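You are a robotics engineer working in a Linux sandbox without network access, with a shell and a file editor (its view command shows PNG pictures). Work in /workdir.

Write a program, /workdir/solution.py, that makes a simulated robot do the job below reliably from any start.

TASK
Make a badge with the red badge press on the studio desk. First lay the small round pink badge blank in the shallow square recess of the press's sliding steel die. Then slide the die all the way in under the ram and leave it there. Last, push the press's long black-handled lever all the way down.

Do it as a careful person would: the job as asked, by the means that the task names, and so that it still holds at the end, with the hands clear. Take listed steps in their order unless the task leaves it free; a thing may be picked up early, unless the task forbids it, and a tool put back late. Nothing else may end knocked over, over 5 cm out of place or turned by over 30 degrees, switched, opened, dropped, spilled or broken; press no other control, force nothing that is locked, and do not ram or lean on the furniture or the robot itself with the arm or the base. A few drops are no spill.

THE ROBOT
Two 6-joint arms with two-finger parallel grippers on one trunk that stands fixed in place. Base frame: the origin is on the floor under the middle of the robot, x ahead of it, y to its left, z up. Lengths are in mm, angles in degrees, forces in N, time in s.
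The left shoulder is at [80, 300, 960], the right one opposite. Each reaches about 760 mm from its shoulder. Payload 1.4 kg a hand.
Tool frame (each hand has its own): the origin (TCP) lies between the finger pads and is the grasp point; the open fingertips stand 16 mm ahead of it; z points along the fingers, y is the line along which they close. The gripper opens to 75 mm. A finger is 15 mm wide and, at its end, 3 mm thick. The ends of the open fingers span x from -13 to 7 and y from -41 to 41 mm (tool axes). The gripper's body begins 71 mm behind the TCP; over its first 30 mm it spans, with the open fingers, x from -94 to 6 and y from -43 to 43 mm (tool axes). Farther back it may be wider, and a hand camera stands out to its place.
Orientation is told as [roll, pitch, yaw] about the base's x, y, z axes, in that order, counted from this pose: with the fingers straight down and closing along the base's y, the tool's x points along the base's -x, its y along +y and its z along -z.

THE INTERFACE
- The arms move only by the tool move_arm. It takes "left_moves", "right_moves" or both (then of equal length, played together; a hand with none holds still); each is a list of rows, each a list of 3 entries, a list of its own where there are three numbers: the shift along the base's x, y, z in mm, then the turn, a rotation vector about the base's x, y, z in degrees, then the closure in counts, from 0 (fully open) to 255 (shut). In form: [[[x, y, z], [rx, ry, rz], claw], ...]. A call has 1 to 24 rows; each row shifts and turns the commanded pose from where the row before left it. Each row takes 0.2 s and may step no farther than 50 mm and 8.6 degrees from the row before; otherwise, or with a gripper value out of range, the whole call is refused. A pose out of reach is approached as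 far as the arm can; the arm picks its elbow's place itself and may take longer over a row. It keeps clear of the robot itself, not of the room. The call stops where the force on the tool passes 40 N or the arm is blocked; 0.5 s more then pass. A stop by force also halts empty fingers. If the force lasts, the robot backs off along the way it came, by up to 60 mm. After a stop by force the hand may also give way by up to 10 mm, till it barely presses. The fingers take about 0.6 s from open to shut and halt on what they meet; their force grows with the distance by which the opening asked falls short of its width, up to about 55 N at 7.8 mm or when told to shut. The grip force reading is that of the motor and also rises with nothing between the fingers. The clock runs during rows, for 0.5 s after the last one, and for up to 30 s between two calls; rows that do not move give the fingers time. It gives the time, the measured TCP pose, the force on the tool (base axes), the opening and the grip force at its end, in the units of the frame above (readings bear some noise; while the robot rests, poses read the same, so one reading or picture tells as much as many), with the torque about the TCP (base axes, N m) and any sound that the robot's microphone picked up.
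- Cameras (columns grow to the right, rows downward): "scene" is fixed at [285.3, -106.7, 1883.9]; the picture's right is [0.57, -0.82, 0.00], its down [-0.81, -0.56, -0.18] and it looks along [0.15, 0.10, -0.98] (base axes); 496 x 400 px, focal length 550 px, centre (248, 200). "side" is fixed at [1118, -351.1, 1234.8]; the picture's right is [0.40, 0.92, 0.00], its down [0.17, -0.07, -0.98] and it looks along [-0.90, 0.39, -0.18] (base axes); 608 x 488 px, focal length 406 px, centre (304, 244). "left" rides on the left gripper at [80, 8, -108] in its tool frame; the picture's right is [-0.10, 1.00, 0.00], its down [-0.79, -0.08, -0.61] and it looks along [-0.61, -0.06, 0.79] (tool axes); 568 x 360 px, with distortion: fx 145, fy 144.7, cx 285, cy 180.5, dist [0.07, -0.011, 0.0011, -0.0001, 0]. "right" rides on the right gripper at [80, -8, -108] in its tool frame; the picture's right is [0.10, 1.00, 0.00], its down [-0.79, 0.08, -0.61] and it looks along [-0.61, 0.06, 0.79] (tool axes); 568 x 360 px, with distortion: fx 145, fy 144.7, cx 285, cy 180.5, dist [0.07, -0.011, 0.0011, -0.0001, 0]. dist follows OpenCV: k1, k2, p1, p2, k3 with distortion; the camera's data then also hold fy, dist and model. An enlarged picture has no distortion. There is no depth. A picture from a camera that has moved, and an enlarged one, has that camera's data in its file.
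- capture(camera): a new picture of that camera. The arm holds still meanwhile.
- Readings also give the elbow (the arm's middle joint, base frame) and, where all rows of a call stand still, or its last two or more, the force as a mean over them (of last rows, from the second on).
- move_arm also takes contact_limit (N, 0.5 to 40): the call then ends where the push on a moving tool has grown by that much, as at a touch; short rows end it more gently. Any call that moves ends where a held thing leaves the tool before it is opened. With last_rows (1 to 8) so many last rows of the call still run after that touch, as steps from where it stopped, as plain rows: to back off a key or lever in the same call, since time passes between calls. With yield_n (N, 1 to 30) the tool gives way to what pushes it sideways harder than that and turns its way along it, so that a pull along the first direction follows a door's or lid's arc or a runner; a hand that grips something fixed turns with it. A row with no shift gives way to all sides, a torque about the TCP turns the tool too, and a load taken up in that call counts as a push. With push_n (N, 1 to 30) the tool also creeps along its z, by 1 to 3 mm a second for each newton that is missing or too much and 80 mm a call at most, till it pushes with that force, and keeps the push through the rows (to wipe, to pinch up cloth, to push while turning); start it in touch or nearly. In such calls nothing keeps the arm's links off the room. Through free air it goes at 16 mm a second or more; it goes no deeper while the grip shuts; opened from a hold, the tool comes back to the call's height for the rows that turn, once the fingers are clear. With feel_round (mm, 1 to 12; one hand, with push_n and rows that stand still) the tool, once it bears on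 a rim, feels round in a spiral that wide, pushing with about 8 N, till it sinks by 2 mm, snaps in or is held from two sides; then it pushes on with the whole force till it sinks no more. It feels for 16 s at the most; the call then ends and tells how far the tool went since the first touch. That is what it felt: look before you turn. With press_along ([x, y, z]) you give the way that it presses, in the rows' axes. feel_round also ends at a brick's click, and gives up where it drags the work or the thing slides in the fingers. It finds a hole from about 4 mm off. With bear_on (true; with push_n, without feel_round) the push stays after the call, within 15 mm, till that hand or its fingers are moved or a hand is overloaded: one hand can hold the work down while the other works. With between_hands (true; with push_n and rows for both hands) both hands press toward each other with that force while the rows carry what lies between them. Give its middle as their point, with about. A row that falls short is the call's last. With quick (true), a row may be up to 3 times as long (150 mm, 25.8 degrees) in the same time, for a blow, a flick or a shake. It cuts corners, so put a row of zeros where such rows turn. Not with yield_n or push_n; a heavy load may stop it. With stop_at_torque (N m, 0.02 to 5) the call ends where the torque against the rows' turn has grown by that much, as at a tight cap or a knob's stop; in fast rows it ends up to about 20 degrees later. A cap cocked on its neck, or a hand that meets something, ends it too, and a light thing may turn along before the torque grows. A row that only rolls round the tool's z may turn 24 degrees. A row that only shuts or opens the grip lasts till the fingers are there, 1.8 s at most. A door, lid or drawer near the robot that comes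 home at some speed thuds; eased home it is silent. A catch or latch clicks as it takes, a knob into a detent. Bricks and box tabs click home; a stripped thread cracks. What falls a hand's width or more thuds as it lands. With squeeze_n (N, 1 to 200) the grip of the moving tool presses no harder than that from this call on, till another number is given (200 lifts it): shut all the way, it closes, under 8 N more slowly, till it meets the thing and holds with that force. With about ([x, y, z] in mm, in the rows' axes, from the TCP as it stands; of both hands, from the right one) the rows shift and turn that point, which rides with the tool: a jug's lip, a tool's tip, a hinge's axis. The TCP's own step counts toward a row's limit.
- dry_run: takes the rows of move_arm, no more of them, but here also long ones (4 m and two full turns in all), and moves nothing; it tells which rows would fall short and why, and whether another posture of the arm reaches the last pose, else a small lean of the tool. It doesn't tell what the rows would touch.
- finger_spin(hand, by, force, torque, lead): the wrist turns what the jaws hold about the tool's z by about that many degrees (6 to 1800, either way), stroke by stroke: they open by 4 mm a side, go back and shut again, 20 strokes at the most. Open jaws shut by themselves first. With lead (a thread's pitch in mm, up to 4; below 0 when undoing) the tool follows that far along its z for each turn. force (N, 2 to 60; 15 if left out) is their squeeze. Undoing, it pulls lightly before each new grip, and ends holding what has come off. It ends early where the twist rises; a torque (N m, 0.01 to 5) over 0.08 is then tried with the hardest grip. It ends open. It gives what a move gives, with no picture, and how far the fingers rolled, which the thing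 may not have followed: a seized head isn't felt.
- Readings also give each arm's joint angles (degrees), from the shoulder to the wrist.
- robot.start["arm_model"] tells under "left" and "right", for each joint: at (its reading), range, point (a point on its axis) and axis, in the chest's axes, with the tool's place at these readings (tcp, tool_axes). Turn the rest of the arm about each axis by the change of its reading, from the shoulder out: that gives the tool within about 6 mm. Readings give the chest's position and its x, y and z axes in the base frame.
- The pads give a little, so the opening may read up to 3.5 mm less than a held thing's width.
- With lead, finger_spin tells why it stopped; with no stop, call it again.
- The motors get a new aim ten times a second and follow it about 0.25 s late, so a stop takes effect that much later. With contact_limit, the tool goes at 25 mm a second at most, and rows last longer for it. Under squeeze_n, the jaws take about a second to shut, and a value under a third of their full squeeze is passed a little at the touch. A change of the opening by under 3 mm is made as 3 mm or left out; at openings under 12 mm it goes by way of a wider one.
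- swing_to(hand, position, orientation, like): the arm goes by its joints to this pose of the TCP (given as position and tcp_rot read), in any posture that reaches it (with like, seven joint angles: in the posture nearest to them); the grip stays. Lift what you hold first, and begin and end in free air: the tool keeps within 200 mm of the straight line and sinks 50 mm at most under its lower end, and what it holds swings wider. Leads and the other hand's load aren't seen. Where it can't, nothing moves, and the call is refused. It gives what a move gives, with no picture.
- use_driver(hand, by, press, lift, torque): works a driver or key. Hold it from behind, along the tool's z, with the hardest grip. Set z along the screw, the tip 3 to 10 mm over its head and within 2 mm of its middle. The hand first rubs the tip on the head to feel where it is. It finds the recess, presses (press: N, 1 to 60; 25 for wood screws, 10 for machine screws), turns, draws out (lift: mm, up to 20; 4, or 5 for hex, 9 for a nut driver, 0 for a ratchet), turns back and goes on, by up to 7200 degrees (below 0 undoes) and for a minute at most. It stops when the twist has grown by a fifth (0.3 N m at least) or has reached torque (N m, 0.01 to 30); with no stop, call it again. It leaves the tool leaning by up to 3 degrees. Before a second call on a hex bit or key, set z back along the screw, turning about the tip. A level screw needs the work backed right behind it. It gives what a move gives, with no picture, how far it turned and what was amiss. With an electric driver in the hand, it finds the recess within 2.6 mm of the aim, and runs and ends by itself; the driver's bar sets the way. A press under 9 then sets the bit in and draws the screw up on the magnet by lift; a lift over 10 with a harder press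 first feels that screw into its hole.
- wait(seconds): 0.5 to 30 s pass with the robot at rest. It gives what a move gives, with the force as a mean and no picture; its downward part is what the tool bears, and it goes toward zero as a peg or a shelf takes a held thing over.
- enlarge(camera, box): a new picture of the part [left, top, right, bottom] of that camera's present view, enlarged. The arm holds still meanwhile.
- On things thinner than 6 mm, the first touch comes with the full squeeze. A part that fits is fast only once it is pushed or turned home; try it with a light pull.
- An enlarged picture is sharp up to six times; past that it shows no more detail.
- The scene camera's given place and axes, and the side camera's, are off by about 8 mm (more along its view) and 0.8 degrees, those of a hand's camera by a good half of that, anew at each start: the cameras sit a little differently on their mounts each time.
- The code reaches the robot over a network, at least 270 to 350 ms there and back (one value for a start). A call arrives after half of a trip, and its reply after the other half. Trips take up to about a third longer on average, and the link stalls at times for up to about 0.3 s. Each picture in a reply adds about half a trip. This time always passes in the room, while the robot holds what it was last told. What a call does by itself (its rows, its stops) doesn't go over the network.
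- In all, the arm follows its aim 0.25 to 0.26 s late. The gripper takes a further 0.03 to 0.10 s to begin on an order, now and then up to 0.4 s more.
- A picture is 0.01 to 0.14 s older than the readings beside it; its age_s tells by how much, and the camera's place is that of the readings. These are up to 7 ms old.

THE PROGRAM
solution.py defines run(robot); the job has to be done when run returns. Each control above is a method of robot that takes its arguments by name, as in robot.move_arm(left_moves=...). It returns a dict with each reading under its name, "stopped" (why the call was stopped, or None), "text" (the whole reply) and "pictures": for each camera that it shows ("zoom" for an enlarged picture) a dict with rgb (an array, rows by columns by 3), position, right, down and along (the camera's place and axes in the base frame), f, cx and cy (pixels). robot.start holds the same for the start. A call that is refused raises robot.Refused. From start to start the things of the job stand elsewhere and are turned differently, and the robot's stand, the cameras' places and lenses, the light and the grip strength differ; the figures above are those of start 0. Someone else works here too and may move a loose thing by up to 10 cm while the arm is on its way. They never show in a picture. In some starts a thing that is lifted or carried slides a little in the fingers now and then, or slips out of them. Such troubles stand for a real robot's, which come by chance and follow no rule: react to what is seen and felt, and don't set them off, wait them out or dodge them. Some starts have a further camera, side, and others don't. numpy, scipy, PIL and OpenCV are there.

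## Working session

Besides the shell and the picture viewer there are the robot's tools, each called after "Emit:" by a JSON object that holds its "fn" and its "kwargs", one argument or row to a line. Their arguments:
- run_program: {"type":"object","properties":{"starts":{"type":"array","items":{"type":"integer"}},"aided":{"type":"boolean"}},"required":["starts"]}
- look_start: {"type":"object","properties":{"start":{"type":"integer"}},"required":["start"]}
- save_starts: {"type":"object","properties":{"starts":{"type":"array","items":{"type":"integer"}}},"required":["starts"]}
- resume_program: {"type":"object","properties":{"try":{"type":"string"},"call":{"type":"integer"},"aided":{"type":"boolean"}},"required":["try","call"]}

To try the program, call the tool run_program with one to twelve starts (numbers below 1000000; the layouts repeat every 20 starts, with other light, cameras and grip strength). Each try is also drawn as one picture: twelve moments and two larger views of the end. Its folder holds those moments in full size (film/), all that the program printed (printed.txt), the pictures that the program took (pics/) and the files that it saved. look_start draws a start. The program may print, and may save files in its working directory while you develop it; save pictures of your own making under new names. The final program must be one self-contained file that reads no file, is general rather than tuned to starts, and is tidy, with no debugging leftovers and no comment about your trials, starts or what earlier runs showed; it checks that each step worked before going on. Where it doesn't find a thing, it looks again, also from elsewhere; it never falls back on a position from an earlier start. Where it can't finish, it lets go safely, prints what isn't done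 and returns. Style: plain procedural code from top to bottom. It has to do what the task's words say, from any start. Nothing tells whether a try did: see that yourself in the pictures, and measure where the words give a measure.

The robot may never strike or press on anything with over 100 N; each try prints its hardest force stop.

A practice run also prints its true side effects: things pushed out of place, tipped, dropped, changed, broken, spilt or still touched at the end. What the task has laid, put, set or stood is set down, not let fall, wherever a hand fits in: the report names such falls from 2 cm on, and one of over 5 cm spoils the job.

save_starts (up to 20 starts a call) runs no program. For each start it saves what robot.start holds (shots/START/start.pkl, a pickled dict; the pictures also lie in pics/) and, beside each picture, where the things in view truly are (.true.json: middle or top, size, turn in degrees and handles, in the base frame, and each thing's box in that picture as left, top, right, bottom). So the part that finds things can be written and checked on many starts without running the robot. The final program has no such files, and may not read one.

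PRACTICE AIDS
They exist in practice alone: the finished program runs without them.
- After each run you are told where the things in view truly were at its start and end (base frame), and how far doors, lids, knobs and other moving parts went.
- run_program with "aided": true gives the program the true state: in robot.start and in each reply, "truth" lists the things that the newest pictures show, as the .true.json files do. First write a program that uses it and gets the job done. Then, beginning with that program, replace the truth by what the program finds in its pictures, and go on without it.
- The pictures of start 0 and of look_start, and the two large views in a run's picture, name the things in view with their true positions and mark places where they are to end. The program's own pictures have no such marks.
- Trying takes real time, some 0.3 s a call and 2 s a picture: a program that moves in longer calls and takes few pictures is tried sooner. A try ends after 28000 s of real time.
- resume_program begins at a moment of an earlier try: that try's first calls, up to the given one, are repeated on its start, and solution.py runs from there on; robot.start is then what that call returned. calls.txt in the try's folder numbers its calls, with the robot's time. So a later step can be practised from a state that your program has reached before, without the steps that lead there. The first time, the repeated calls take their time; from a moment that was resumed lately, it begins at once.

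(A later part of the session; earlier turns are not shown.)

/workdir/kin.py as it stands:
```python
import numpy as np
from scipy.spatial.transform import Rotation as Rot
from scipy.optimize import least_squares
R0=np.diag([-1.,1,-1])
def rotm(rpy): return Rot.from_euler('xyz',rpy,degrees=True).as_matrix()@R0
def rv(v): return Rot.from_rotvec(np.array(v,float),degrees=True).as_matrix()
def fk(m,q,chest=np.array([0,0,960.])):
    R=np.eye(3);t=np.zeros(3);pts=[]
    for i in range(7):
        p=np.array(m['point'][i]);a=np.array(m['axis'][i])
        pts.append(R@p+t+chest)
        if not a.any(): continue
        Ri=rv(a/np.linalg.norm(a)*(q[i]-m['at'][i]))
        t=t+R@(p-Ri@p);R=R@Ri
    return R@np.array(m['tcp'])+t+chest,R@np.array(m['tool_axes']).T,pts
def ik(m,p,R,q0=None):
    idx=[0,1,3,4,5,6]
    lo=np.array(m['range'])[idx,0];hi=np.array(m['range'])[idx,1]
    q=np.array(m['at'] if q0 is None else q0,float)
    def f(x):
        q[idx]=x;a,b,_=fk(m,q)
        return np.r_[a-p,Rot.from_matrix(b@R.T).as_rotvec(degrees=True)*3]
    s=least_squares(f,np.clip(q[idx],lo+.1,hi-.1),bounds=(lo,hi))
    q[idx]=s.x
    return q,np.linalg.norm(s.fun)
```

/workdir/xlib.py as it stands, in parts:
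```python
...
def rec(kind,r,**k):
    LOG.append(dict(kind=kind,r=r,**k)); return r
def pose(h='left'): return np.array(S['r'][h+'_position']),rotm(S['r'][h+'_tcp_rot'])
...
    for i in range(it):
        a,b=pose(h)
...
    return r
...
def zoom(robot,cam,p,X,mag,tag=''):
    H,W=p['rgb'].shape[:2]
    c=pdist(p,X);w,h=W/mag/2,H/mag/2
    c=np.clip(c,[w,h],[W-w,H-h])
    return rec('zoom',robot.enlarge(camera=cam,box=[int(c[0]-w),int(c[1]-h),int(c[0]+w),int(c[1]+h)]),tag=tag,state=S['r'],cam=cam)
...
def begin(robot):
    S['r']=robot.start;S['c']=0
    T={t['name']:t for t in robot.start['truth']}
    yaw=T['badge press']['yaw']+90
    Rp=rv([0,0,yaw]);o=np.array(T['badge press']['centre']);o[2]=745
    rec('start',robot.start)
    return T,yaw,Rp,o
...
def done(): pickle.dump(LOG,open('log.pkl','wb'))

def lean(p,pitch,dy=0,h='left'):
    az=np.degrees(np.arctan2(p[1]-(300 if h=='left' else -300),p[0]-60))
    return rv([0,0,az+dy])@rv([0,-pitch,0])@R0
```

```bash
cd /workdir; cut -c1-210 runs/007_start0/out.txt
```

```text
V1 11.1 [565.0, -127.0, 1148.2] [2.1, -77.7, -46.9] [4.9, -2.9, 2.5] 46.0 0.0 None
0 lev 0.3 [-14.   8. 393.] lag [-5.  1.  0.] pitch 74.0 F [11.  2.  6.] 21.7 46.0 None []
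1 lev 4.2 [-30.   7. 384.] lag [-6.  2. -2.] pitch 74.0 F [11.  1.  5.] 16.4 46.0 None []
2 lev 7.3 [-44.   7. 377.] lag [-8.  2. -7.] pitch 73.0 F [11.  1.  4.] 15.2 46.0 None []
3 lev 10.9 [-57.   7. 367.] lag [-11.   3. -11.] pitch 72.0 F [9. 1. 4.] 12.3 46.0 None []
4 lev 14.5 [-70.   7. 357.] lag [-13.   3. -15.] pitch 71.0 F [9. 1. 4.] 10.0 46.0 None []
5 lev 18.0 [-81.   7. 347.] lag [-16.   3. -20.] pitch 70.0 F [12.  1.  6.] 8.4 46.0 None []
6 lev 21.2 [-91.   6. 337.] lag [-19.   3. -27.] pitch 70.0 F [9. 1. 4.] 6.7 46.0 None []
7 lev 24.3 [-98.   6. 326.] lag [-24.   3. -33.] pitch 69.0 F [10.  0.  4.] 4.5 46.0 None []
8 lev 27.4 [-105.    6.  315.] lag [-28.   4. -40.] pitch 68.0 F [8. 1. 3.] 3.4 46.0 None []
9 lev 30.2 [-111.    6.  305.] lag [-33.   3. -49.] pitch 67.0 F [9. 1. 6.] 2.1 46.0 None []
10 lev 33.4 [-116.    6.  292.] lag [-36.   3. -55.] pitch 67.0 F [8. 0. 7.] 1.0 46.0 None []
11 lev 36.9 [-122.    6.  280.] lag [-39.   4. -62.] pitch 66.0 F [ 6. -0.  8.] -0.6 46.0 None []
12 lev 24.7 [-102.    6.  323.] lag [ -65.    3. -125.] pitch 76.0 F [4. 0. 4.] -10.6 46.0 stopped in row 4 (left hand): the arm was blocked (hand on s ['stops so far: 1', 'stopped in row 4 (left hand): the arm
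V2 55.7 [524.7, -127.7, 1124.5] [68.3, 0.4, -135.2] [-4.2, 4.0, -0.5] 23.8 16.5 None
0 lev 1.2 [-34. -19. 377.] lag [-11.  -0.  -9.] pitch 68.0 F [ 9. -1.  4.] 13.8 23.8 None ['stops so far: 1']
1 lev 4.6 [-46. -20. 369.] lag [-15.  -0. -14.] pitch 66.0 F [ 9. -1.  2.] 15.2 23.8 None ['stops so far: 1']
2 lev 8.0 [-57. -20. 360.] lag [-18.   0. -19.] pitch 63.0 F [ 4. -0.  0.] 17.1 23.8 None ['stops so far: 1']
3 lev 11.9 [-70. -21. 350.] lag [-20.   1. -23.] pitch 61.0 F [6. 0. 2.] 18.0 24.2 None ['stops so far: 1']
4 lev 14.8 [-78. -21. 342.] lag [-25.   1. -30.] pitch 59.0 F [10. -0.  4.] 18.8 24.2 None ['stops so far: 1']
5 lev 17.7 [-86. -21. 333.] lag [-29.   1. -38.] pitch 58.0 F [10. -0.  5.] 19.3 24.2 None ['stops so far: 1']
6 lev 20.7 [-94. -21. 323.] lag [-33.   1. -45.] pitch 56.0 F [7. 1. 3.] 20.2 24.2 None ['stops so far: 1']
7 lev 23.2 [-101.  -21.  315.] lag [-38.   1. -55.] pitch 54.0 F [ 8. -0.  6.] 20.7 24.2 None ['stops so far: 1']
8 lev 25.8 [-107.  -21.  305.] lag [-42.   1. -63.] pitch 52.0 F [ 7. -2.  7.] 21.5 24.2 None ['stops so far: 1']
9 lev 29.0 [-113.  -21.  294.] lag [-44.   1. -70.] pitch 51.0 F [ 5. -1.  8.] 21.8 24.2 None ['stops so far: 1']
10 lev 22.2 [-97. -22. 318.] lag [ -69.    2. -114.] pitch 57.0 F [ 5. -0.  1.] 16.1 23.8 stopped in row 3 (left hand): the arm was blocked; the comma ['stops so far: 2', 'stopped in row 3 (left hand): the arm 
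V3 88.9 [524.3, -129.0, 1124.7] [68.2, 0.7, -135.3] [-1.7, 0.3, 1.6] 23.8 55.1 None
0 lev 3.2 [-38. -21. 372.] lag [-6.  0. -4.] pitch 73.0 F [ 5. -1.  4.] 1.6 23.8 None ['stops so far: 2']
1 lev 6.4 [-49. -21. 363.] lag [-11.   0.  -9.] pitch 76.0 F [11. -2.  1.] -7.7 23.8 None ['stops so far: 2']
2 lev 9.8 [-60. -22. 354.] lag [-14.   1. -13.] pitch 78.0 F [16. -1.  0.] -14.6 23.8 None ['stops so far: 2']
3 lev 14.5 [-73. -23. 340.] lag [-15.   2. -14.] pitch 79.0 F [13.  0.  1.] -21.4 23.8 None ['stops so far: 2']
4 lev 19.7 [-86. -24. 323.] lag [-14.   3. -12.] pitch 83.0 F [14.  1.  0.] -32.4 23.8 None ['stops so far: 2']
5 lev 25.5 [-99. -25. 302.] lag [-11.   4.  -9.] pitch 85.0 F [14.  2.  3.] -42.8 23.8 None ['stops so far: 2']
6 lev 30.5 [-108.  -25.  284.] lag [-12.   4.  -8.] pitch 91.0 F [13.  2.  3.] -59.4 23.8 None ['stops so far: 2']
7 lev 34.1 [-114.  -25.  270.] lag [-13.   4. -13.] pitch 96.0 F [16.  2.  3.] -72.0 23.8 None ['stops so far: 2']
8 lev 37.3 [-119.  -25.  256.] lag [-15.   4. -19.] pitch 100.0 F [12.  2.  6.] -82.1 23.8 None ['stops so far: 2']
9 lev 38.8 [-120.  -26.  251.] lag [-18.   5. -33.] pitch 101.0 F [15.  2.  7.] -86.0 23.8 None ['left hand out of reach, approached as far as the arm can: row 3 (row 3: joint 4 at its end (1 is at the shoulder
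10 lev 39.0 [-120.  -26.  250.] lag [-23.   5. -51.] pitch 102.0 F [15.  1.  6.] -86.6 23.8 None ['left hand out of reach, approached as far as the arm can: row 1 (row 1: joint 4 at its end (1 is at the shoulde
11 lev 39.2 [-120.  -26.  249.] lag [-27.   5. -70.] pitch 102.0 F [14.  3.  4.] -86.9 23.8 None ['left hand out of reach, approached as far as the arm can: row 1 (row 1: joint 4 at its end (1 is at the shoulde
12 lev 39.2 [-121.  -25.  249.] lag [-31.   4. -90.] pitch 102.0 F [14.  1.  5.] -87.0 23.8 None ['left hand out of reach, approached as far as the arm can: row 1 (row 1: joint 4 at its end (1 is at the shoulde
13 lev 39.3 [-121.  -25.  249.] lag [ -35.    4. -109.] pitch 102.0 F [13.  2.  5.] -87.2 23.8 None ['left hand out of reach, approached as far as the arm can: row 1 (row 1: joint 4 at its end (1 is at the shou
14 lev 39.4 [-121.  -26.  248.] lag [ -39.    5. -128.] pitch 102.0 F [14.  2.  6.] -87.4 23.8 None ['left hand out of reach, approached as far as the arm can: row 1 (row 1: joint 4 at its end (1 is at the shou
15 lev 39.6 [-121.  -26.  247.] lag [ -43.    5. -147.] pitch 102.0 F [12.  2.  7.] -87.9 23.8 None ['left hand out of reach, approached as far as the arm can: row 1 (row 1: joint 4 at its end (1 is at the shou
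16 lev 39.7 [-121.  -26.  247.] lag [ -47.    5. -166.] pitch 102.0 F [10.  2.  6.] -88.1 23.8 None ['left hand out of reach, approached as far as the arm can: row 1 (row 1: joint 4 at its end (1 is at the shou
17 lev 39.7 [-121.  -26.  247.] lag [ -51.    5. -185.] pitch 102.0 F [11.  2.  5.] -88.0 23.8 None ['left hand out of reach, approached as far as the arm can: row 1 (row 1: joint 4 at its end (1 is at the shou
18 lev 39.7 [-121.  -26.  246.] lag [ -56.    5. -205.] pitch 102.0 F [10.  2.  7.] -88.1 23.8 None ['left hand out of reach, approached as far as the arm can: row 1 (row 1: joint 4 at its end (1 is at the shou
19 lev 39.7 [-121.  -26.  246.] lag [ -60.    5. -225.] pitch 102.0 F [10.  2.  8.] -88.1 23.8 None ['left hand out of reach, approached as far as the arm can: row 1 (row 1: joint 4 at its end (1 is at the shou
20 lev 39.8 [-121.  -26.  246.] lag [ -64.    5. -244.] pitch 102.0 F [ 6.  1. 11.] -88.1 23.8 None ['left hand out of reach, approached as far as the arm can: row 1 (row 1: joint 4 at its end (1 is at the shou
21 lev 39.8 [-121.  -26.  246.] lag [ -68.    5. -263.] pitch 102.0 F [8. 1. 8.] -88.0 23.8 None ['left hand out of reach, approached as far as the arm can: row 1 (row 1: joint 4 at its end (1 is at the shoulde
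22 lev 39.9 [-121.  -26.  245.] lag [ -72.    5. -282.] pitch 102.0 F [ 4.  2. 12.] -88.0 23.8 None ['left hand out of reach, approached as far as the arm can: row 1 (row 1: joint 4 at its end (1 is at the shou
23 lev 39.9 [-121.  -26.  245.] lag [ -76.    5. -302.] pitch 102.0 F [ 4.  0. 11.] -88.1 23.8 None ['left hand out of reach, approached as far as the arm can: row 1 (row 1: joint 4 at its end (1 is at the shou
```

```bash
cd /workdir; cat > t4.py <<'E'
import pickle,numpy as np
from kin import *
np.set_printoptions(suppress=True,linewidth=200)
L=pickle.load(open('runs/007_start0/log.pkl','rb'));m=L[0]['r']['arm_model']['left']
c=np.array([397.6,300,885.]);R=R0.copy();n=0
for i,l in enumerate(L):
    if l['kind']!='move':continue
    r=l['r'];c0,Rb=c,R;c=c+l['d'];R=rv(l['w'])@R
    q=np.array(r['left_joint angles']);lev={t['name']:t for t in r['truth']}['badge press lever']['now']
    if r['stopped']:
        print(i,r['stopped'],'rows',np.linalg.norm(l['d'])/7,'cmd-prev',(c-pp).round(),(ik(m,c,R,qq)[0]-qq).round(1));c=np.array(r['left_position']);R=rotm(r['left_tcp_rot']);n+=1
        if n==2:break
    elif lev>15 and (n==0 or i>40): print(i,lev,(c-r['left_position']).round(),np.linalg.norm(c-r['left_position']).round(),(ik(m,c,R,q)[0]-q).round(1),Rotation.from_matrix(R@rotm(r['left_tcp_rot']).T).magnitude()*57.3 if 0 else '')
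    pp=np.array(r['left_position']);qq=q
E
python3 t4.py
```

```text
15 18.0 [-12.  13. -33.] 37.0 [-0.5  0.2  0.   0.9  6.7 -0.7  1. ] 
16 21.2 [-14.  16. -39.] 45.0 [-0.6  0.4  0.   1.3  7.5 -0.5  1.1] 
17 24.3 [-17.  19. -46.] 52.0 [-0.7  0.6  0.   1.3  8.9 -0.4  1.1] 
18 27.4 [-20.  22. -53.] 61.0 [-0.8  0.9  0.   1.6  9.8 -0.4  0.9] 
19 30.2 [-24.  25. -61.] 70.0 [-0.8  1.3  0.   2.1 10.5 -0.4  1. ] 
20 33.4 [-26.  28. -68.] 78.0 [-0.9  1.7  0.   2.5 10.7 -0.2  1.1] 
21 36.9 [-28.  30. -74.] 85.0 [-0.9  2.6  0.   2.4 11.  -0.1  1.1] 
22 stopped in row 4 (left hand): the arm was blocked (hand on something outside); the commanded pose is now the measured one rows 3.002674807305592 cmd-prev [-33.  35. -94.] [-0.9  3.4  0.   4.9  9.6  0.2  1.1]
46 17.7 [ 0.  6. 11.] 13.0 [ -4.5   5.8   0.  -19.3  23.  -13.7  -1.2] 
47 20.7 [-3.  8.  4.] 9.0 [ -4.6   5.8   0.  -18.3  23.6 -14.   -1.4] 
48 23.2 [-6. 11. -5.] 14.0 [ -4.8   5.9   0.  -17.4  24.5 -14.4  -1.5] 
49 25.8 [ -8.  14. -13.] 21.0 [ -5.    6.1   0.  -16.5  25.  -14.7  -1.8] 
50 29.0 [-10.  17. -21.] 28.0 [ -5.1   6.7   0.  -16.2  25.7 -14.9  -1.9] 
51 stopped in row 3 (left hand): the arm was blocked; the commanded pose is now the measured one rows 2.9748196470770822 cmd-prev [-16.  22. -40.] [ -5.2   7.5   0.  -14.9  26.9 -15.   -1.9]
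```

```bash
cd /workdir; cat xlib.py > solution.py; cat >> solution.py <<'E'
def run(robot):
    T,yaw,Rp,o=begin(robot)
    W=lambda u,v,z:o+Rp@np.array([u,v,z],float)
    U=lambda p:Rp.T@(np.array(p)-o)
    cup=W(-80,0,40);P=robot.start['pictures'];Z=[0,0,0]
    out=open('out.txt','w')
    def ori(pitch,roll): return rv([0,0,yaw])@rv([0,-pitch,0])@R0@rv([0,0,roll])
    def lever():return {t['name']:t for t in S['r']['truth']}['badge press lever']['now']
    def show(n):
        r=S['r'];a,b=pose()
        print(n,'t',r['clock'],'lev',lever(),U(a).round(0),'pitch',np.degrees(np.arccos(-b[2,2])).round(0),'F',(Rp.T@r['left_contact_force']).round(0),r['left_joint angles'][4],r['left_gripper_width'],[x[:150] for x in r['text'].split('\n') if not x.startswith(('left_','right_','chest','clock','left joints','stops so'))],file=out,flush=True)
    def arc(e): return W(102-231*np.cos(np.radians(e)),-20,190+231*np.sin(np.radians(e)))
    def rows(ps,Rs,**k):
        m=[[(ps[i+1]-ps[i]).tolist(),Rot.from_matrix(Rs[i+1]@Rs[i].T).as_rotvec(degrees=True).tolist(),255] for i in range(len(ps)-1)]
        try: S['r']=rec('rows',robot.move_arm(left_moves=m,**k))
        except robot.Refused as e: print('refused',e,file=out)
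    goto(robot,W(-230,100,200),lean(cup,50))
    for name in ('onecall','push_along','yield','push_z'):
        S['c']=40
        R=ori(66,90);H=arc(55)+R[:,2]*8
        goto(robot,H-R[:,2]*100,R,it=2);goto(robot,H,R,it=2)
        S['c']=255;mv(robot,Z,squeeze_n=20);show(name)
        if name=='onecall':
            es=np.linspace(55,0,13);ps=[arc(e)+np.array([0,0,-1])*(55-e)*1.5+Rp@[-1,0,0]*min(55-e,30,e+5)*1.2 for e in es]
            rows(ps,[ori(66-(55-e)*.8,90) for e in es]);show(name)
        if name=='push_along':
            for e in range(55,-5,-11):
                es=np.linspace(e,e-11,5);t=Rp@[-np.sin(np.radians(e-5)),0,-np.cos(np.radians(e-5))]
                rows([arc(x) for x in es],[ori(66-(55-x)*.7,90) for x in es],push_n=10,press_along=t.tolist());show(name)
                if S['r']['stopped']: break
        if name=='yield':
            es=np.linspace(55,-25,25);rows([arc(x) for x in es],[ori(66-(55-x)*.6,90) for x in es],yield_n=15);show(name)
        if name=='push_z':
            es=np.linspace(55,-5,25);rows([arc(x) for x in es],[ori(66-(55-x)*.8,90) for x in es],push_n=12);show(name)
        zoom(robot,'side',P['side'],pose()[0],3,name)
        x=U(pose()[0])-[102,0,190];e=np.degrees(np.arctan2(x[2],-x[0]))
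        for x in np.linspace(e,55,5)[1:]: goto(robot,arc(x),ori(66-(55-x)*.5,90))
        S['c']=40;mv(robot,Z);mv(robot,-R[:,2]*90)
    done()
E
```

```text
(no output)
```

Emit:
{"fn": "run_program", "kwargs": {
  "starts": [0],
  "aided": true
}}

```text
start 0: the program ran to its end; ended at 104 s after 58 calls; force stops 0; side effects: badger die was not taken as far as it goes; picture: runs/008_start0/film.png
truly, at the start (base frame, mm): badge blank middle [556.0, 42.0, 747.0], turned 167.0 degrees; badge press die cup top [502.0, -78.0, 782.0], turned -135.0 degrees; badge press die middle [499.0, -75.0, 774.0], slid to 0.0 (shut 0.0, open 115.0); badge press lever middle [558.0, -133.0, 1084.0], turned to -0.0 degrees (shut 0.0, open 55.0); plectrum middle [354.0, -126.0, 746.0], turned -135.0 degrees; badge press ram middle [583.0, -159.0, 845.0], slid to 0.0 (shut 0.0, open 29.0); badge press middle [559.0, -134.0, 840.0], turned -135.0 degrees; near monitor speaker middle [799.0, 279.0, 960.0], turned -14.0 degrees; speaker wedge middle [793.0, 254.0, 781.0], turned -14.0 degrees; space bar middle [768.0, -474.0, 764.0], slid to -0.0 (shut 0.0, open 2.0); keyboard pitch wheel middle [752.0, -56.0, 804.0], turned to -0.0 degrees (shut -40.0, open 40.0); keyboard modulation wheel middle [767.0, -71.0, 804.0], turned to -0.0 degrees (shut -40.0, open 40.0); c two key middle [784.0, -93.0, 798.0], slid to -0.0 (shut 0.0, open 9.0); d two key middle [796.0, -116.0, 798.0], slid to -0.0 (shut 0.0, open 9.0)
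truly, at the end (base frame, mm): badge blank middle [556.0, 42.0, 747.0], turned 167.0 degrees; badge press die cup top [471.0, -50.0, 782.0], turned -137.0 degrees; badge press die middle [468.0, -47.0, 774.0], slid to 0.0 (shut 0.0, open 115.0); badge press lever middle [524.0, -108.0, 1084.0], turned to -0.0 degrees (shut 0.0, open 55.0); plectrum middle [354.0, -126.0, 746.0], turned -135.0 degrees; badge press ram middle [548.0, -135.0, 845.0], slid to 0.0 (shut 0.0, open 29.0); badge press middle [525.0, -109.0, 840.0], turned -137.0 degrees; space bar middle [768.0, -474.0, 764.0], slid to -0.0 (shut 0.0, open 2.0); keyboard pitch wheel middle [752.0, -56.0, 804.0], turned to -0.0 degrees (shut -40.0, open 40.0); keyboard modulation wheel middle [767.0, -71.0, 804.0], turned to -0.0 degrees (shut -40.0, open 40.0); c two key middle [784.0, -93.0, 798.0], slid to -0.0 (shut 0.0, open 9.0); d two key middle [796.0, -116.0, 798.0], slid to -0.0 (shut 0.0, open 9.0)
truly, parts that move: badge press die slides from 0 (shut) to 115 (open) mm: 0 at the start, 0 to 0 on the way, 0 at the end; badge press lever turns from 0 (shut) to 55 (open) degrees: -0 at the start, -0 to 54.1 on the way, -0 at the end; badge press ram slides from 0 (shut) to 29 (open) mm: 0 at the start, 0 to 28.5 on the way, 0 at the end; space bar slides from 0 (shut) to 2 (open) mm: -0 at the start, -0 to -0 on the way, -0 at the end; keyboard pitch wheel turns from -40 (shut) to 40 (open) degrees: -0 at the start, -0 to -0 on the way, -0 at the end; keyboard modulation wheel turns from -40 (shut) to 40 (open) degrees: -0 at the start, -0 to -0 on the way, -0 at the end; c two key slides from 0 (shut) to 9 (open) mm: -0 at the start, -0 to -0 on the way, -0 at the end; d two key slides from 0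 (shut) to 9 (open) mm: -0 at the start, -0 to -0 on the way, -0 at the end
```

```bash
cd /workdir; cut -c1-330 runs/008_start0/out.txt
```

```text
onecall t 13.9 lev -0.0 [-21. -19. 377.] pitch 66.0 F [ 5. -1.  4.] 20.5 23.4 []
onecall t 17.2 lev 34.0 [-73. -19. 236.] pitch 46.0 F [-0. -0.  7.] 21.9 17.6 ['stopped in row 12 (left hand): the held thing left the tool; the commanded pose is now the measured one']
push_along t 36.8 lev -0.0 [-25. -21. 364.] pitch 63.0 F [-8. -1.  0.] 21.6 19.9 []
push_along t 38.4 lev 7.4 [-52. -20. 345.] pitch 62.0 F [12. -0.  3.] 17.2 19.9 []
push_along t 40.0 lev 15.8 [-78. -20. 319.] pitch 58.0 F [12.  0.  3.] 16.4 19.9 []
push_along t 41.6 lev 21.8 [-94. -20. 297.] pitch 54.0 F [ 7. -0.  5.] 16.3 20.3 []
push_along t 43.2 lev 28.5 [-107.  -20.  270.] pitch 49.0 F [-2.  1. 10.] 19.0 19.9 []
push_along t 45.2 lev 41.9 [-120.  -19.  200.] pitch 37.0 F [-4. -1.  9.] 27.2 17.6 []
push_along t 46.8 lev 54.1 [-136.  -18.  145.] pitch 23.0 F [-15.  -1.  10.] 39.6 17.6 ['heard: thud']
yield t 65.1 lev -0.0 [-26. -21. 358.] pitch 62.0 F [-7. -0. -0.] 22.5 18.7 []
yield t 70.4 lev 16.6 [-82. -17. 296.] pitch 45.0 F [ 4. -0.  5.] 36.9 17.6 ['stopped in row 23 (left hand): the arm was blocked; the commanded pose is now the measured one']
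push_z t 89.0 lev -0.0 [-26. -20. 357.] pitch 62.0 F [-10.   0.  -1.] 22.6 17.9 []
push_z t 95.1 lev -0.0 [-32. -18. 338.] pitch 48.0 F [-5.  1.  2.] 58.8 17.6 ['stopped in row 24 (left hand): the arm was blocked; the commanded pose is now the measured one']
```

```bash
cd /workdir && ls -la && cat kin.py && cat xlib.py && cat vis.py
```

```text
total 27648
drwxr-xr-x  6 agent agent     4096 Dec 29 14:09 .
drwxr-xr-x 22 root  root      4096 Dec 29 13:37 ..
-rw-r--r--  1 agent agent 12435309 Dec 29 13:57 ba.pkl
-rw-r--r--  1 agent agent     2272 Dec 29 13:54 ba.py
-rw-r--r--  1 agent agent      708 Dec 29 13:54 dbg.py
-rw-r--r--  1 agent agent     1068 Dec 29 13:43 kin.py
-rw-r--r--  1 agent agent      787 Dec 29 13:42 mos.py
drwxr-xr-x  2 agent agent     4096 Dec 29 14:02 pics
-rw-r--r--  1 agent agent     1351 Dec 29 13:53 rect.py
drwxr-xr-x  9 agent agent     4096 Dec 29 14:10 runs
drwxr-xr-x 22 agent agent     4096 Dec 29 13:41 shots
-rw-r--r--  1 agent agent      553 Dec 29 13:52 show.py
-rw-r--r--  1 agent agent     5076 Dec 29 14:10 solution.py
drwxr-xr-x  3 agent agent     4096 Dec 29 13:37 start0
-rw-r--r--  1 agent agent     1039 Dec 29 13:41 summ.py
-rw-r--r--  1 agent agent      917 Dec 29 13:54 t1.py
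-rw-r--r--  1 agent agent     1384 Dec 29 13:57 t2.py
-rw-r--r--  1 agent agent     1364 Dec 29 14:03 t3.py
-rw-r--r--  1 agent agent      933 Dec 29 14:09 t4.py
-rw-r--r--  1 agent agent 15778320 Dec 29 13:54 views.pkl
-rw-r--r--  1 agent agent    10260 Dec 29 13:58 vis.py
-rw-r--r--  1 agent agent     2529 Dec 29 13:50 xlib.py
import numpy as np
from scipy.spatial.transform import Rotation as Rot
from scipy.optimize import least_squares
R0=np.diag([-1.,1,-1])
def rotm(rpy): return Rot.from_euler('xyz',rpy,degrees=True).as_matrix()@R0
def rv(v): return Rot.from_rotvec(np.array(v,float),degrees=True).as_matrix()
def fk(m,q,chest=np.array([0,0,960.])):
    R=np.eye(3);t=np.zeros(3);pts=[]
    for i in range(7):
        p=np.array(m['point'][i]);a=np.array(m['axis'][i])
        pts.append(R@p+t+chest)
        if not a.any(): continue
        Ri=rv(a/np.linalg.norm(a)*(q[i]-m['at'][i]))
        t=t+R@(p-Ri@p);R=R@Ri
    return R@np.array(m['tcp'])+t+chest,R@np.array(m['tool_axes']).T,pts
def ik(m,p,R,q0=None):
    idx=[0,1,3,4,5,6]
    lo=np.array(m['range'])[idx,0];hi=np.array(m['range'])[idx,1]
    q=np.array(m['at'] if q0 is None else q0,float)
    def f(x):
        q[idx]=x;a,b,_=fk(m,q)
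        return np.r_[a-p,Rot.from_matrix(b@R.T).as_rotvec(degrees=True)*3]
    s=least_squares(f,np.clip(q[idx],lo+.1,hi-.1),bounds=(lo,hi))
    q[idx]=s.x
    return q,np.linalg.norm(s.fun)
import numpy as np, pickle
from scipy.spatial.transform import Rotation as Rot
R0=np.diag([-1.,1,-1])
def rotm(rpy): return Rot.from_euler('xyz',rpy,degrees=True).as_matrix()@R0
def rv(v): return Rot.from_rotvec(np.array(v,float),degrees=True).as_matrix()
LOG=[]; S={}
def rec(kind,r,**k):
    LOG.append(dict(kind=kind,r=r,**k)); return r
def pose(h='left'): return np.array(S['r'][h+'_position']),rotm(S['r'][h+'_tcp_rot'])
def mv(robot,d,w=(0,0,0),step=30,h='left',**k):
    d=np.array(d,float);w=np.array(w,float)
    n=max(1,int(np.ceil(max(np.linalg.norm(d)/step,np.linalg.norm(w)/7))))
    left=n
    while left:
        m=min(left,24);left-=m
        r=robot.move_arm(**{h+'_moves':[[(d/n).tolist(),(w/n).tolist(),S['c'] if h=='left' else 0]]*m},**k)
        S['r']=rec('move',r,d=d,w=w)
        if 'out of reach' in r['text']: print('OOR',h,brief())
        if r['stopped']: break
    return r
def goto(robot,p,R,it=1,h='left',**k):
    for i in range(it):
        a,b=pose(h)
        r=mv(robot,np.array(p)-a,Rot.from_matrix(R@b.T).as_rotvec(degrees=True),h=h,**k)
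    return r
def proj(p, X):
    d=np.array(X,float)-p['position']
    return np.array([p['cx']+p['f']*d@p['right']/(d@p['along']), p['cy']+p['f']*d@p['down']/(d@p['along'])])
def pdist(p,X):
    d=np.array(X,float)-p['position']
    x,y=d@p['right']/(d@p['along']),d@p['down']/(d@p['along'])
    r2=x*x+y*y
    k=1+(0.07*r2-0.011*r2*r2 if 'dist' in p else 0)
    return np.array([p['cx']+p['f']*x*k,p['cy']+p['f']*y*k])
def zoom(robot,cam,p,X,mag,tag=''):
    H,W=p['rgb'].shape[:2]
    c=pdist(p,X);w,h=W/mag/2,H/mag/2
    c=np.clip(c,[w,h],[W-w,H-h])
    return rec('zoom',robot.enlarge(camera=cam,box=[int(c[0]-w),int(c[1]-h),int(c[0]+w),int(c[1]+h)]),tag=tag,state=S['r'],cam=cam)
def cap(robot,cam,tag=''):
    return rec('cap',robot.capture(camera=cam),tag=tag,state=S['r'],cam=cam)['pictures'][cam]
def begin(robot):
    S['r']=robot.start;S['c']=0
    T={t['name']:t for t in robot.start['truth']}
    yaw=T['badge press']['yaw']+90
    Rp=rv([0,0,yaw]);o=np.array(T['badge press']['centre']);o[2]=745
    rec('start',robot.start)
    return T,yaw,Rp,o
def brief(r=None):
    r=r or S['r']
    return ' '.join(str(r[k]) for k in('clock','left_position','left_tcp_rot','left_contact_force','left_gripper_width','left_grasp_force','stopped'))
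def done(): pickle.dump(LOG,open('log.pkl','wb'))

def lean(p,pitch,dy=0,h='left'):
    az=np.degrees(np.arctan2(p[1]-(300 if h=='left' else -300),p[0]-60))
    return rv([0,0,az+dy])@rv([0,-pitch,0])@R0
import cv2
import numpy as np
from scipy.optimize import least_squares
from scipy.spatial.transform import Rotation

UP = np.array([0., 0., 1.])
RED, STEEL, BLACK, WOOD, NOTHING = range(5)
D=dict(bu=140,bv=75,bz=15,br=3,r0=-130,r1=70,ri=36,ro=42,rz=22,rr=1,dh=33,dr=2,dc=-80,t0=-143,tv=11,tz0=31,tz1=37,ku=-135,kr=8,kz=67,
       c0=80,c1=124,cv=22,h0=15,hv=20,hz0=115,hz1=155,rmr=24,rm0=60,rm1=80,cr=4,rec=20.5,dep=3,dz=40)
D.update(bz=16,br=4,r0=-130.1,r1=70.5,ro=44.15,ri=36.4,rz=24,dh=33.65,dc=-80.15,dz=39.95,t0=-142.2,tv=11.7,tz0=28,tz1=38,ku=-135.15,kr=7.8,kz=61.9,c0=81,c1=125,cv=21.7,h0=15.3,hv=21.9,hz0=115.6,hz1=150)
def press_parts(slide=0., D=D):
    d=type('d',(),D)
    boxes=[((-d.bu,-d.bv,0),(d.bu,d.bv,d.bz),d.br,RED),
           ((d.r0,d.ri,d.bz),(d.r1,d.ro,d.rz),d.rr,STEEL),
           ((d.r0,-d.ro,d.bz),(d.r1,-d.ri,d.rz),d.rr,STEEL),
           ((d.dc-d.dh+slide,-d.dh,d.bz),(d.dc+d.dh+slide,d.dh,d.dz),d.dr,STEEL),
           ((d.t0+slide,-d.tv,d.tz0),(d.dc-d.dh+slide,d.tv,d.tz1),1.5,BLACK),
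           ((d.c0,-d.cv,d.bz),(d.c1,d.cv,190),d.cr,RED),
           ((d.h0,-d.hv,d.hz0),(d.c0+4,d.hv,d.hz1),d.cr,RED)]
    posts=[(d.ku+slide,d.kr,d.tz1,d.kz,BLACK),(35,d.rmr,d.rm0,d.rm1,STEEL),(35,8,d.rm1,180,STEEL)]
    return boxes,posts

def turn(v): return Rotation.from_rotvec(np.asarray(v,float),degrees=True).as_matrix()
def unit(v): return v/np.maximum(np.linalg.norm(v,axis=-1,keepdims=True),1e-9)
def view_of(p):
    u,_,vt=np.linalg.svd(np.array([p['right'],p['down'],p['along']]))
    return u@vt,np.array(p['position'],float)
def pixels(p,view,X):
    c=(np.asarray(X,float)-view[1])@view[0].T
    xy=c[...,:2]/np.maximum(c[...,2:],1e-3)
    if 'dist' in p:
        r2=np.minimum((xy**2).sum(-1,keepdims=True),6.)
        xy=xy*(1+p['dist'][0]*r2+p['dist'][1]*r2**2)
    return xy*[p['f'],p.get('fy',p['f'])]+[p['cx']-.5,p['cy']-.5]
def sample(img,px):
    m=px.reshape(len(px),-1,2).astype(np.float32)
    return cv2.remap(img,m[...,0],m[...,1],cv2.INTER_LINEAR,borderMode=cv2.BORDER_REPLICATE).reshape(px.shape[:-1]+img.shape[2:])
def inside(p,px,margin=2):
    h,w=p['rgb'].shape[:2]
    return (px[...,0]>margin)&(px[...,0]<w-1-margin)&(px[...,1]>margin)&(px[...,1]<h-1-margin)

def first_hit(parts,eye,rays,skip=None):
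    """Distance to and kind of the first part that each ray meets."""
    boxes,posts=parts
    rays=np.where(np.abs(rays)<1e-9,1e-9,rays)
    far=np.where(rays[:,2]<0,-eye[2]/rays[:,2],1e6)
    kind=np.where(rays[:,2]<0,WOOD,NOTHING)
    spans=[]
    for lo,hi,r,k in boxes:
        a,b=(np.array(lo)-eye)/rays,(np.array(hi)-eye)/rays
        spans.append((np.minimum(a,b).max(1),np.maximum(a,b).min(1),k))
    for u,r,z0,z1,k in posts:
        e=eye[:2]-[u,0]
        a=(rays[:,:2]**2).sum(1);b=rays[:,:2]@e/a
        root=np.sqrt(np.maximum(b*b-(e@e-r*r)/a,0))
        t0,t1=(z0-eye[2])/rays[:,2],(z1-eye[2])/rays[:,2]
        spans.append((np.maximum(-b-root,np.minimum(t0,t1)),np.minimum(-b+root,np.maximum(t0,t1)),k))
    for i,(near,back,k) in enumerate(spans):
        hit=(near<back)&(near>0)&(near<far)
        if skip is not None: hit&=skip!=i
        far,kind=np.where(hit,near,far),np.where(hit,k,kind)
    return far,kind

def outline(parts,eye,n=24):
    """Points on the parts' silhouettes as seen from eye, with outward normal, part number, kind and validity."""
    boxes,posts=parts
    out=[]
    for i,(lo,hi,r,kind) in enumerate(boxes):
        lo,hi=np.array(lo)+r,np.array(hi)-r
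        for ax in range(3):
            a,b=[k for k in range(3) if k!=ax]
            m={0:(90,50,6),1:(70,3,2),2:(70,3,2),3:(30,30,8),4:(10,8,2),5:(8,8,30),6:(12,8,8)}[i][ax]
            for sa in (-1,1):
                for sb in (-1,1):
                    X=np.empty((m,3))
                    X[:,ax]=lo[ax]+(np.arange(m)+.5)/m*(hi[ax]-lo[ax])
                    X[:,a],X[:,b]=(hi if sa>0 else lo)[a],(hi if sb>0 else lo)[b]
                    N=unit(np.cross(np.eye(3)[ax],X-eye))
                    N*=np.sign(N[:,a]*sa+N[:,b]*sb)[:,None]
                    ok=(N[:,a]*sa>=0)&(N[:,b]*sb>=0)
                    if kind==STEEL:
                        ok&=(ax!=2)&(sb>0)&(eye[2]>hi[2])
                    out.append((X+r*N,N,np.full(m,i),np.full(m,kind),ok))
    for i,(u,r,z0,z1,kind) in enumerate(posts[:1]):
        e=np.array([u,0,0])-eye*[1,1,0]
        dist=np.linalg.norm(e);e/=dist
        for s in (-1,1):
            N=np.tile(-e*min(r/dist,1)+s*np.cross(UP,e)*np.sqrt(max(1-(r/dist)**2,0)),(10,1))
            X=np.c_[np.full(10,u),np.zeros(10),np.linspace(z0+3,z1-3,10)]+r*N
            out.append((X,N,np.full(10,len(boxes)+i),np.full(10,kind),np.ones(10,bool)))
        a=np.linspace(0,2*np.pi,24,endpoint=False)
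        radial=np.c_[np.cos(a),np.sin(a),0*a]
        X=[u,0,z1-1]+(r-1)*radial
        N=unit(np.cross(np.cross(UP,radial),X-eye));N*=np.sign((N*radial).sum(1)+N[:,2])[:,None]
        out.append((X+N,N,np.full(24,len(boxes)+i),np.full(24,kind),((N*radial).sum(1)>=0)&(N[:,2]>=0)))
    return [np.concatenate(c) for c in zip(*out)]

def channels(p):
    rgb=p['rgb'].astype(np.float32)
    red=rgb@np.float32([1,-2,1]);light=rgb.sum(2)/3
    return red,light

def edge_points(p,view,parts):
    X,N,part,kind,ok=outline(parts,view[1])
    rays=unit(X-view[1]);dist=np.linalg.norm(X-view[1],axis=1)
    px=pixels(p,view,X)
    ok&=inside(p,px,4)&(rays@view[0][2]>.3)
    behind=[]
    for off in (-1.5,0,1.5,3):
        far,k=first_hit(parts,view[1],unit(X+off*N-view[1]),part)
        ok&=far>dist-2
        behind.append(k)
    back=behind[2]
    ok&=(behind[1]==back)&(behind[3]==back)
    mode=np.zeros(len(X),int)
    mode[(kind==STEEL)&(back==RED)]=1
    mode[(kind==BLACK)&(back==RED)]=1
    mode[(kind==RED)&(back==WOOD)]=-1
    mode[(kind==BLACK)&((back==STEEL)|(back==WOOD))]=2
    idx=np.flatnonzero(ok&(mode!=0))
    return idx,X[idx],N[idx],mode[idx],part[idx]

def find_edges(p,view,X,N,mode,reach,hidden=None):
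    red,light=channels(p)
    px=pixels(p,view,X)
    T=np.cross(N,unit(X-view[1]))
    t=unit(pixels(p,view,X+.2*T)-px)
    n=t[:,::-1]*[1,-1];n*=np.sign((n*(pixels(p,view,X+.2*N)-px)).sum(1))[:,None]
    s=np.arange(-reach-3,reach+3.01,.5)
    grid=px[:,None,None]+s[:,None,None]*n[:,None,None]+np.arange(-2,3)[:,None]*t[:,None,None]
    prof=np.where((mode==2)[:,None],sample(light,grid).mean(2),sample(red,grid).mean(2)*np.sign(mode)[:,None])
    k=np.arange(-6,7)*.5;w=k*np.exp(-k*k/2/1.2**2);w/=(w*k).sum()
    g=cv2.filter2D(prof.astype(np.float32),-1,w[None].astype(np.float32))[:,6:-6];s=s[6:-6]
    j=np.argmax(g*np.exp(-.5*(s/reach)**2),1)
    good=(j>0)&(j<len(s)-1);j=np.clip(j,1,len(s)-2);r=np.arange(len(j))
    a,b,c=g[r,j-1],g[r,j],g[r,j+1]
    off=s[j]+.5*np.clip((a-c)/np.minimum(2*(a-2*b+c),-1e-6),-1,1)
    good&=b>2.5
    found=px+off[:,None]*n
    if hidden is not None: good&=sample(hidden,found[:,None])[:,0]<.5
    return found,n,good

def moved(view,x,pivot):
    """The view after the scene is turned about pivot and shifted."""
    R=turn(x[:3])
    return view[0]@R,pivot+R.T@(view[1]-pivot-x[3:6])

def coarse(p,view,parts,span=8.):
    red,light=channels(p)
    red=red/(light+25)
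    idx,X,N,mode,part=edge_points(p,view,parts)
    keep=mode!=2;X,N,mode=X[keep],N[keep],mode[keep]
    sc=p['f']/np.median(np.linalg.norm(X-view[1],axis=1))
    img=cv2.GaussianBlur(red,(0,0),max(1.5*sc,.7))
    pts=np.stack([X+3*N,X-3*N],1)
    def score(v):
        px=pixels(p,v,pts);s=sample(img,px)
        return (np.tanh(3*(s[:,0]-s[:,1])*mode)*inside(p,px).all(1)).mean()
    st=np.degrees(2.5*sc/p['f'])
    g=np.arange(-span,span+.01,st)
    best=max((score((turn([a,b,c])@view[0],view[1])),a,b,c) for a in g for b in g for c in (-5,-2.5,0,2.5,5))
    return (turn(best[1:])@view[0],view[1]),best[0]

def refine(p,view,parts,reaches,hidden=None):
    for reach in reaches:
        idx,X,N,mode,part=edge_points(p,view,parts)
        found,n,good=find_edges(p,view,X,N,mode,reach,hidden)
        c=X.mean(0)
        f=lambda x:np.r_[((pixels(p,moved(view,x,c),X[good])-found[good])*n[good]).sum(1),x*.3]
        s=least_squares(f,np.zeros(6),loss='cauchy',f_scale=max(reach/6,.5))
        view=moved(view,s.x,c)
    res=np.full(len(X),9.);res[good]=s.fun[:-6]
    return view,(np.abs(res)<1.).mean(),(idx,found,n,good,res,part)

RING=15.72
def frame_of(normal):
    a=unit(np.cross([0,1.,0],normal));return np.array([a,np.cross(normal,a),normal])
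def circle(centre,normal,radius,angles):
    a,b,_=frame_of(normal)
    return centre+np.multiply.outer(radius,np.outer(np.cos(angles),a)+np.outer(np.sin(angles),b))

def fit_ring(p,view,centre,normal,reaches=(2.,1.5,1.),firm=.02):
    """Fits the blank's printed ring. Returns its middle, its normal and the share of the ring that was seen."""
    red=p['rgb'][...,0].astype(np.float32)
    angles=np.linspace(0,2*np.pi,120,endpoint=False)
    prior=normal
    for reach in reaches:
        s=np.arange(-reach-1.5,reach+1.51,.1)
        grid=pixels(p,view,circle(centre,normal,RING+s,angles)).transpose(1,0,2)
        prof=cv2.GaussianBlur(sample(red,grid),(0,0),3,sigmaY=.7)
        left,mid,right=prof[:,:-30],prof[:,15:-15],prof[:,30:]
        depth=(np.minimum(left,right)-mid)/(np.minimum(left,right)+10)
        j=np.argmax(depth,1)+15;r=np.arange(len(j))
        j=j-4+np.argmin(prof[r[:,None],j[:,None]+np.arange(-4,5)],1)
        a,b,c=prof[r,j-2],prof[r,j],prof[r,j+2]
        at=RING+s[j]+.2*np.clip((a-c)/np.maximum(2*(a-2*b+c),1e-6),-1,1)
        good=(depth.max(1)>.05)&inside(p,grid).all(1)
        if good.sum()<20: return centre,normal,0.,None
        found=pixels(p,view,centre+at[:,None]*circle(0,normal,1.,angles))[good]
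        t=unit(pixels(p,view,circle(centre,normal,RING,angles+.01))-pixels(p,view,circle(centre,normal,RING,angles)))[good]
        side=frame_of(normal)[:2]
        def miss(x):
            n=turn(x[3:]@side)@normal
            d=pixels(p,view,circle(centre+x[:3],n,RING,angles[good]))-found
            return np.r_[d[:,0]*t[:,1]-d[:,1]*t[:,0],np.degrees(n-prior)*firm,x[:3]*.02]
        fit=least_squares(miss,np.zeros(5),loss='cauchy',f_scale=max(reach-.6,.4))
        centre,normal=centre+fit.x[:3],turn(fit.x[3:]@side)@normal
    res=fit.fun[:-6]
    return centre,normal,(np.abs(res)<.8).sum()/len(angles),(found,res)
```

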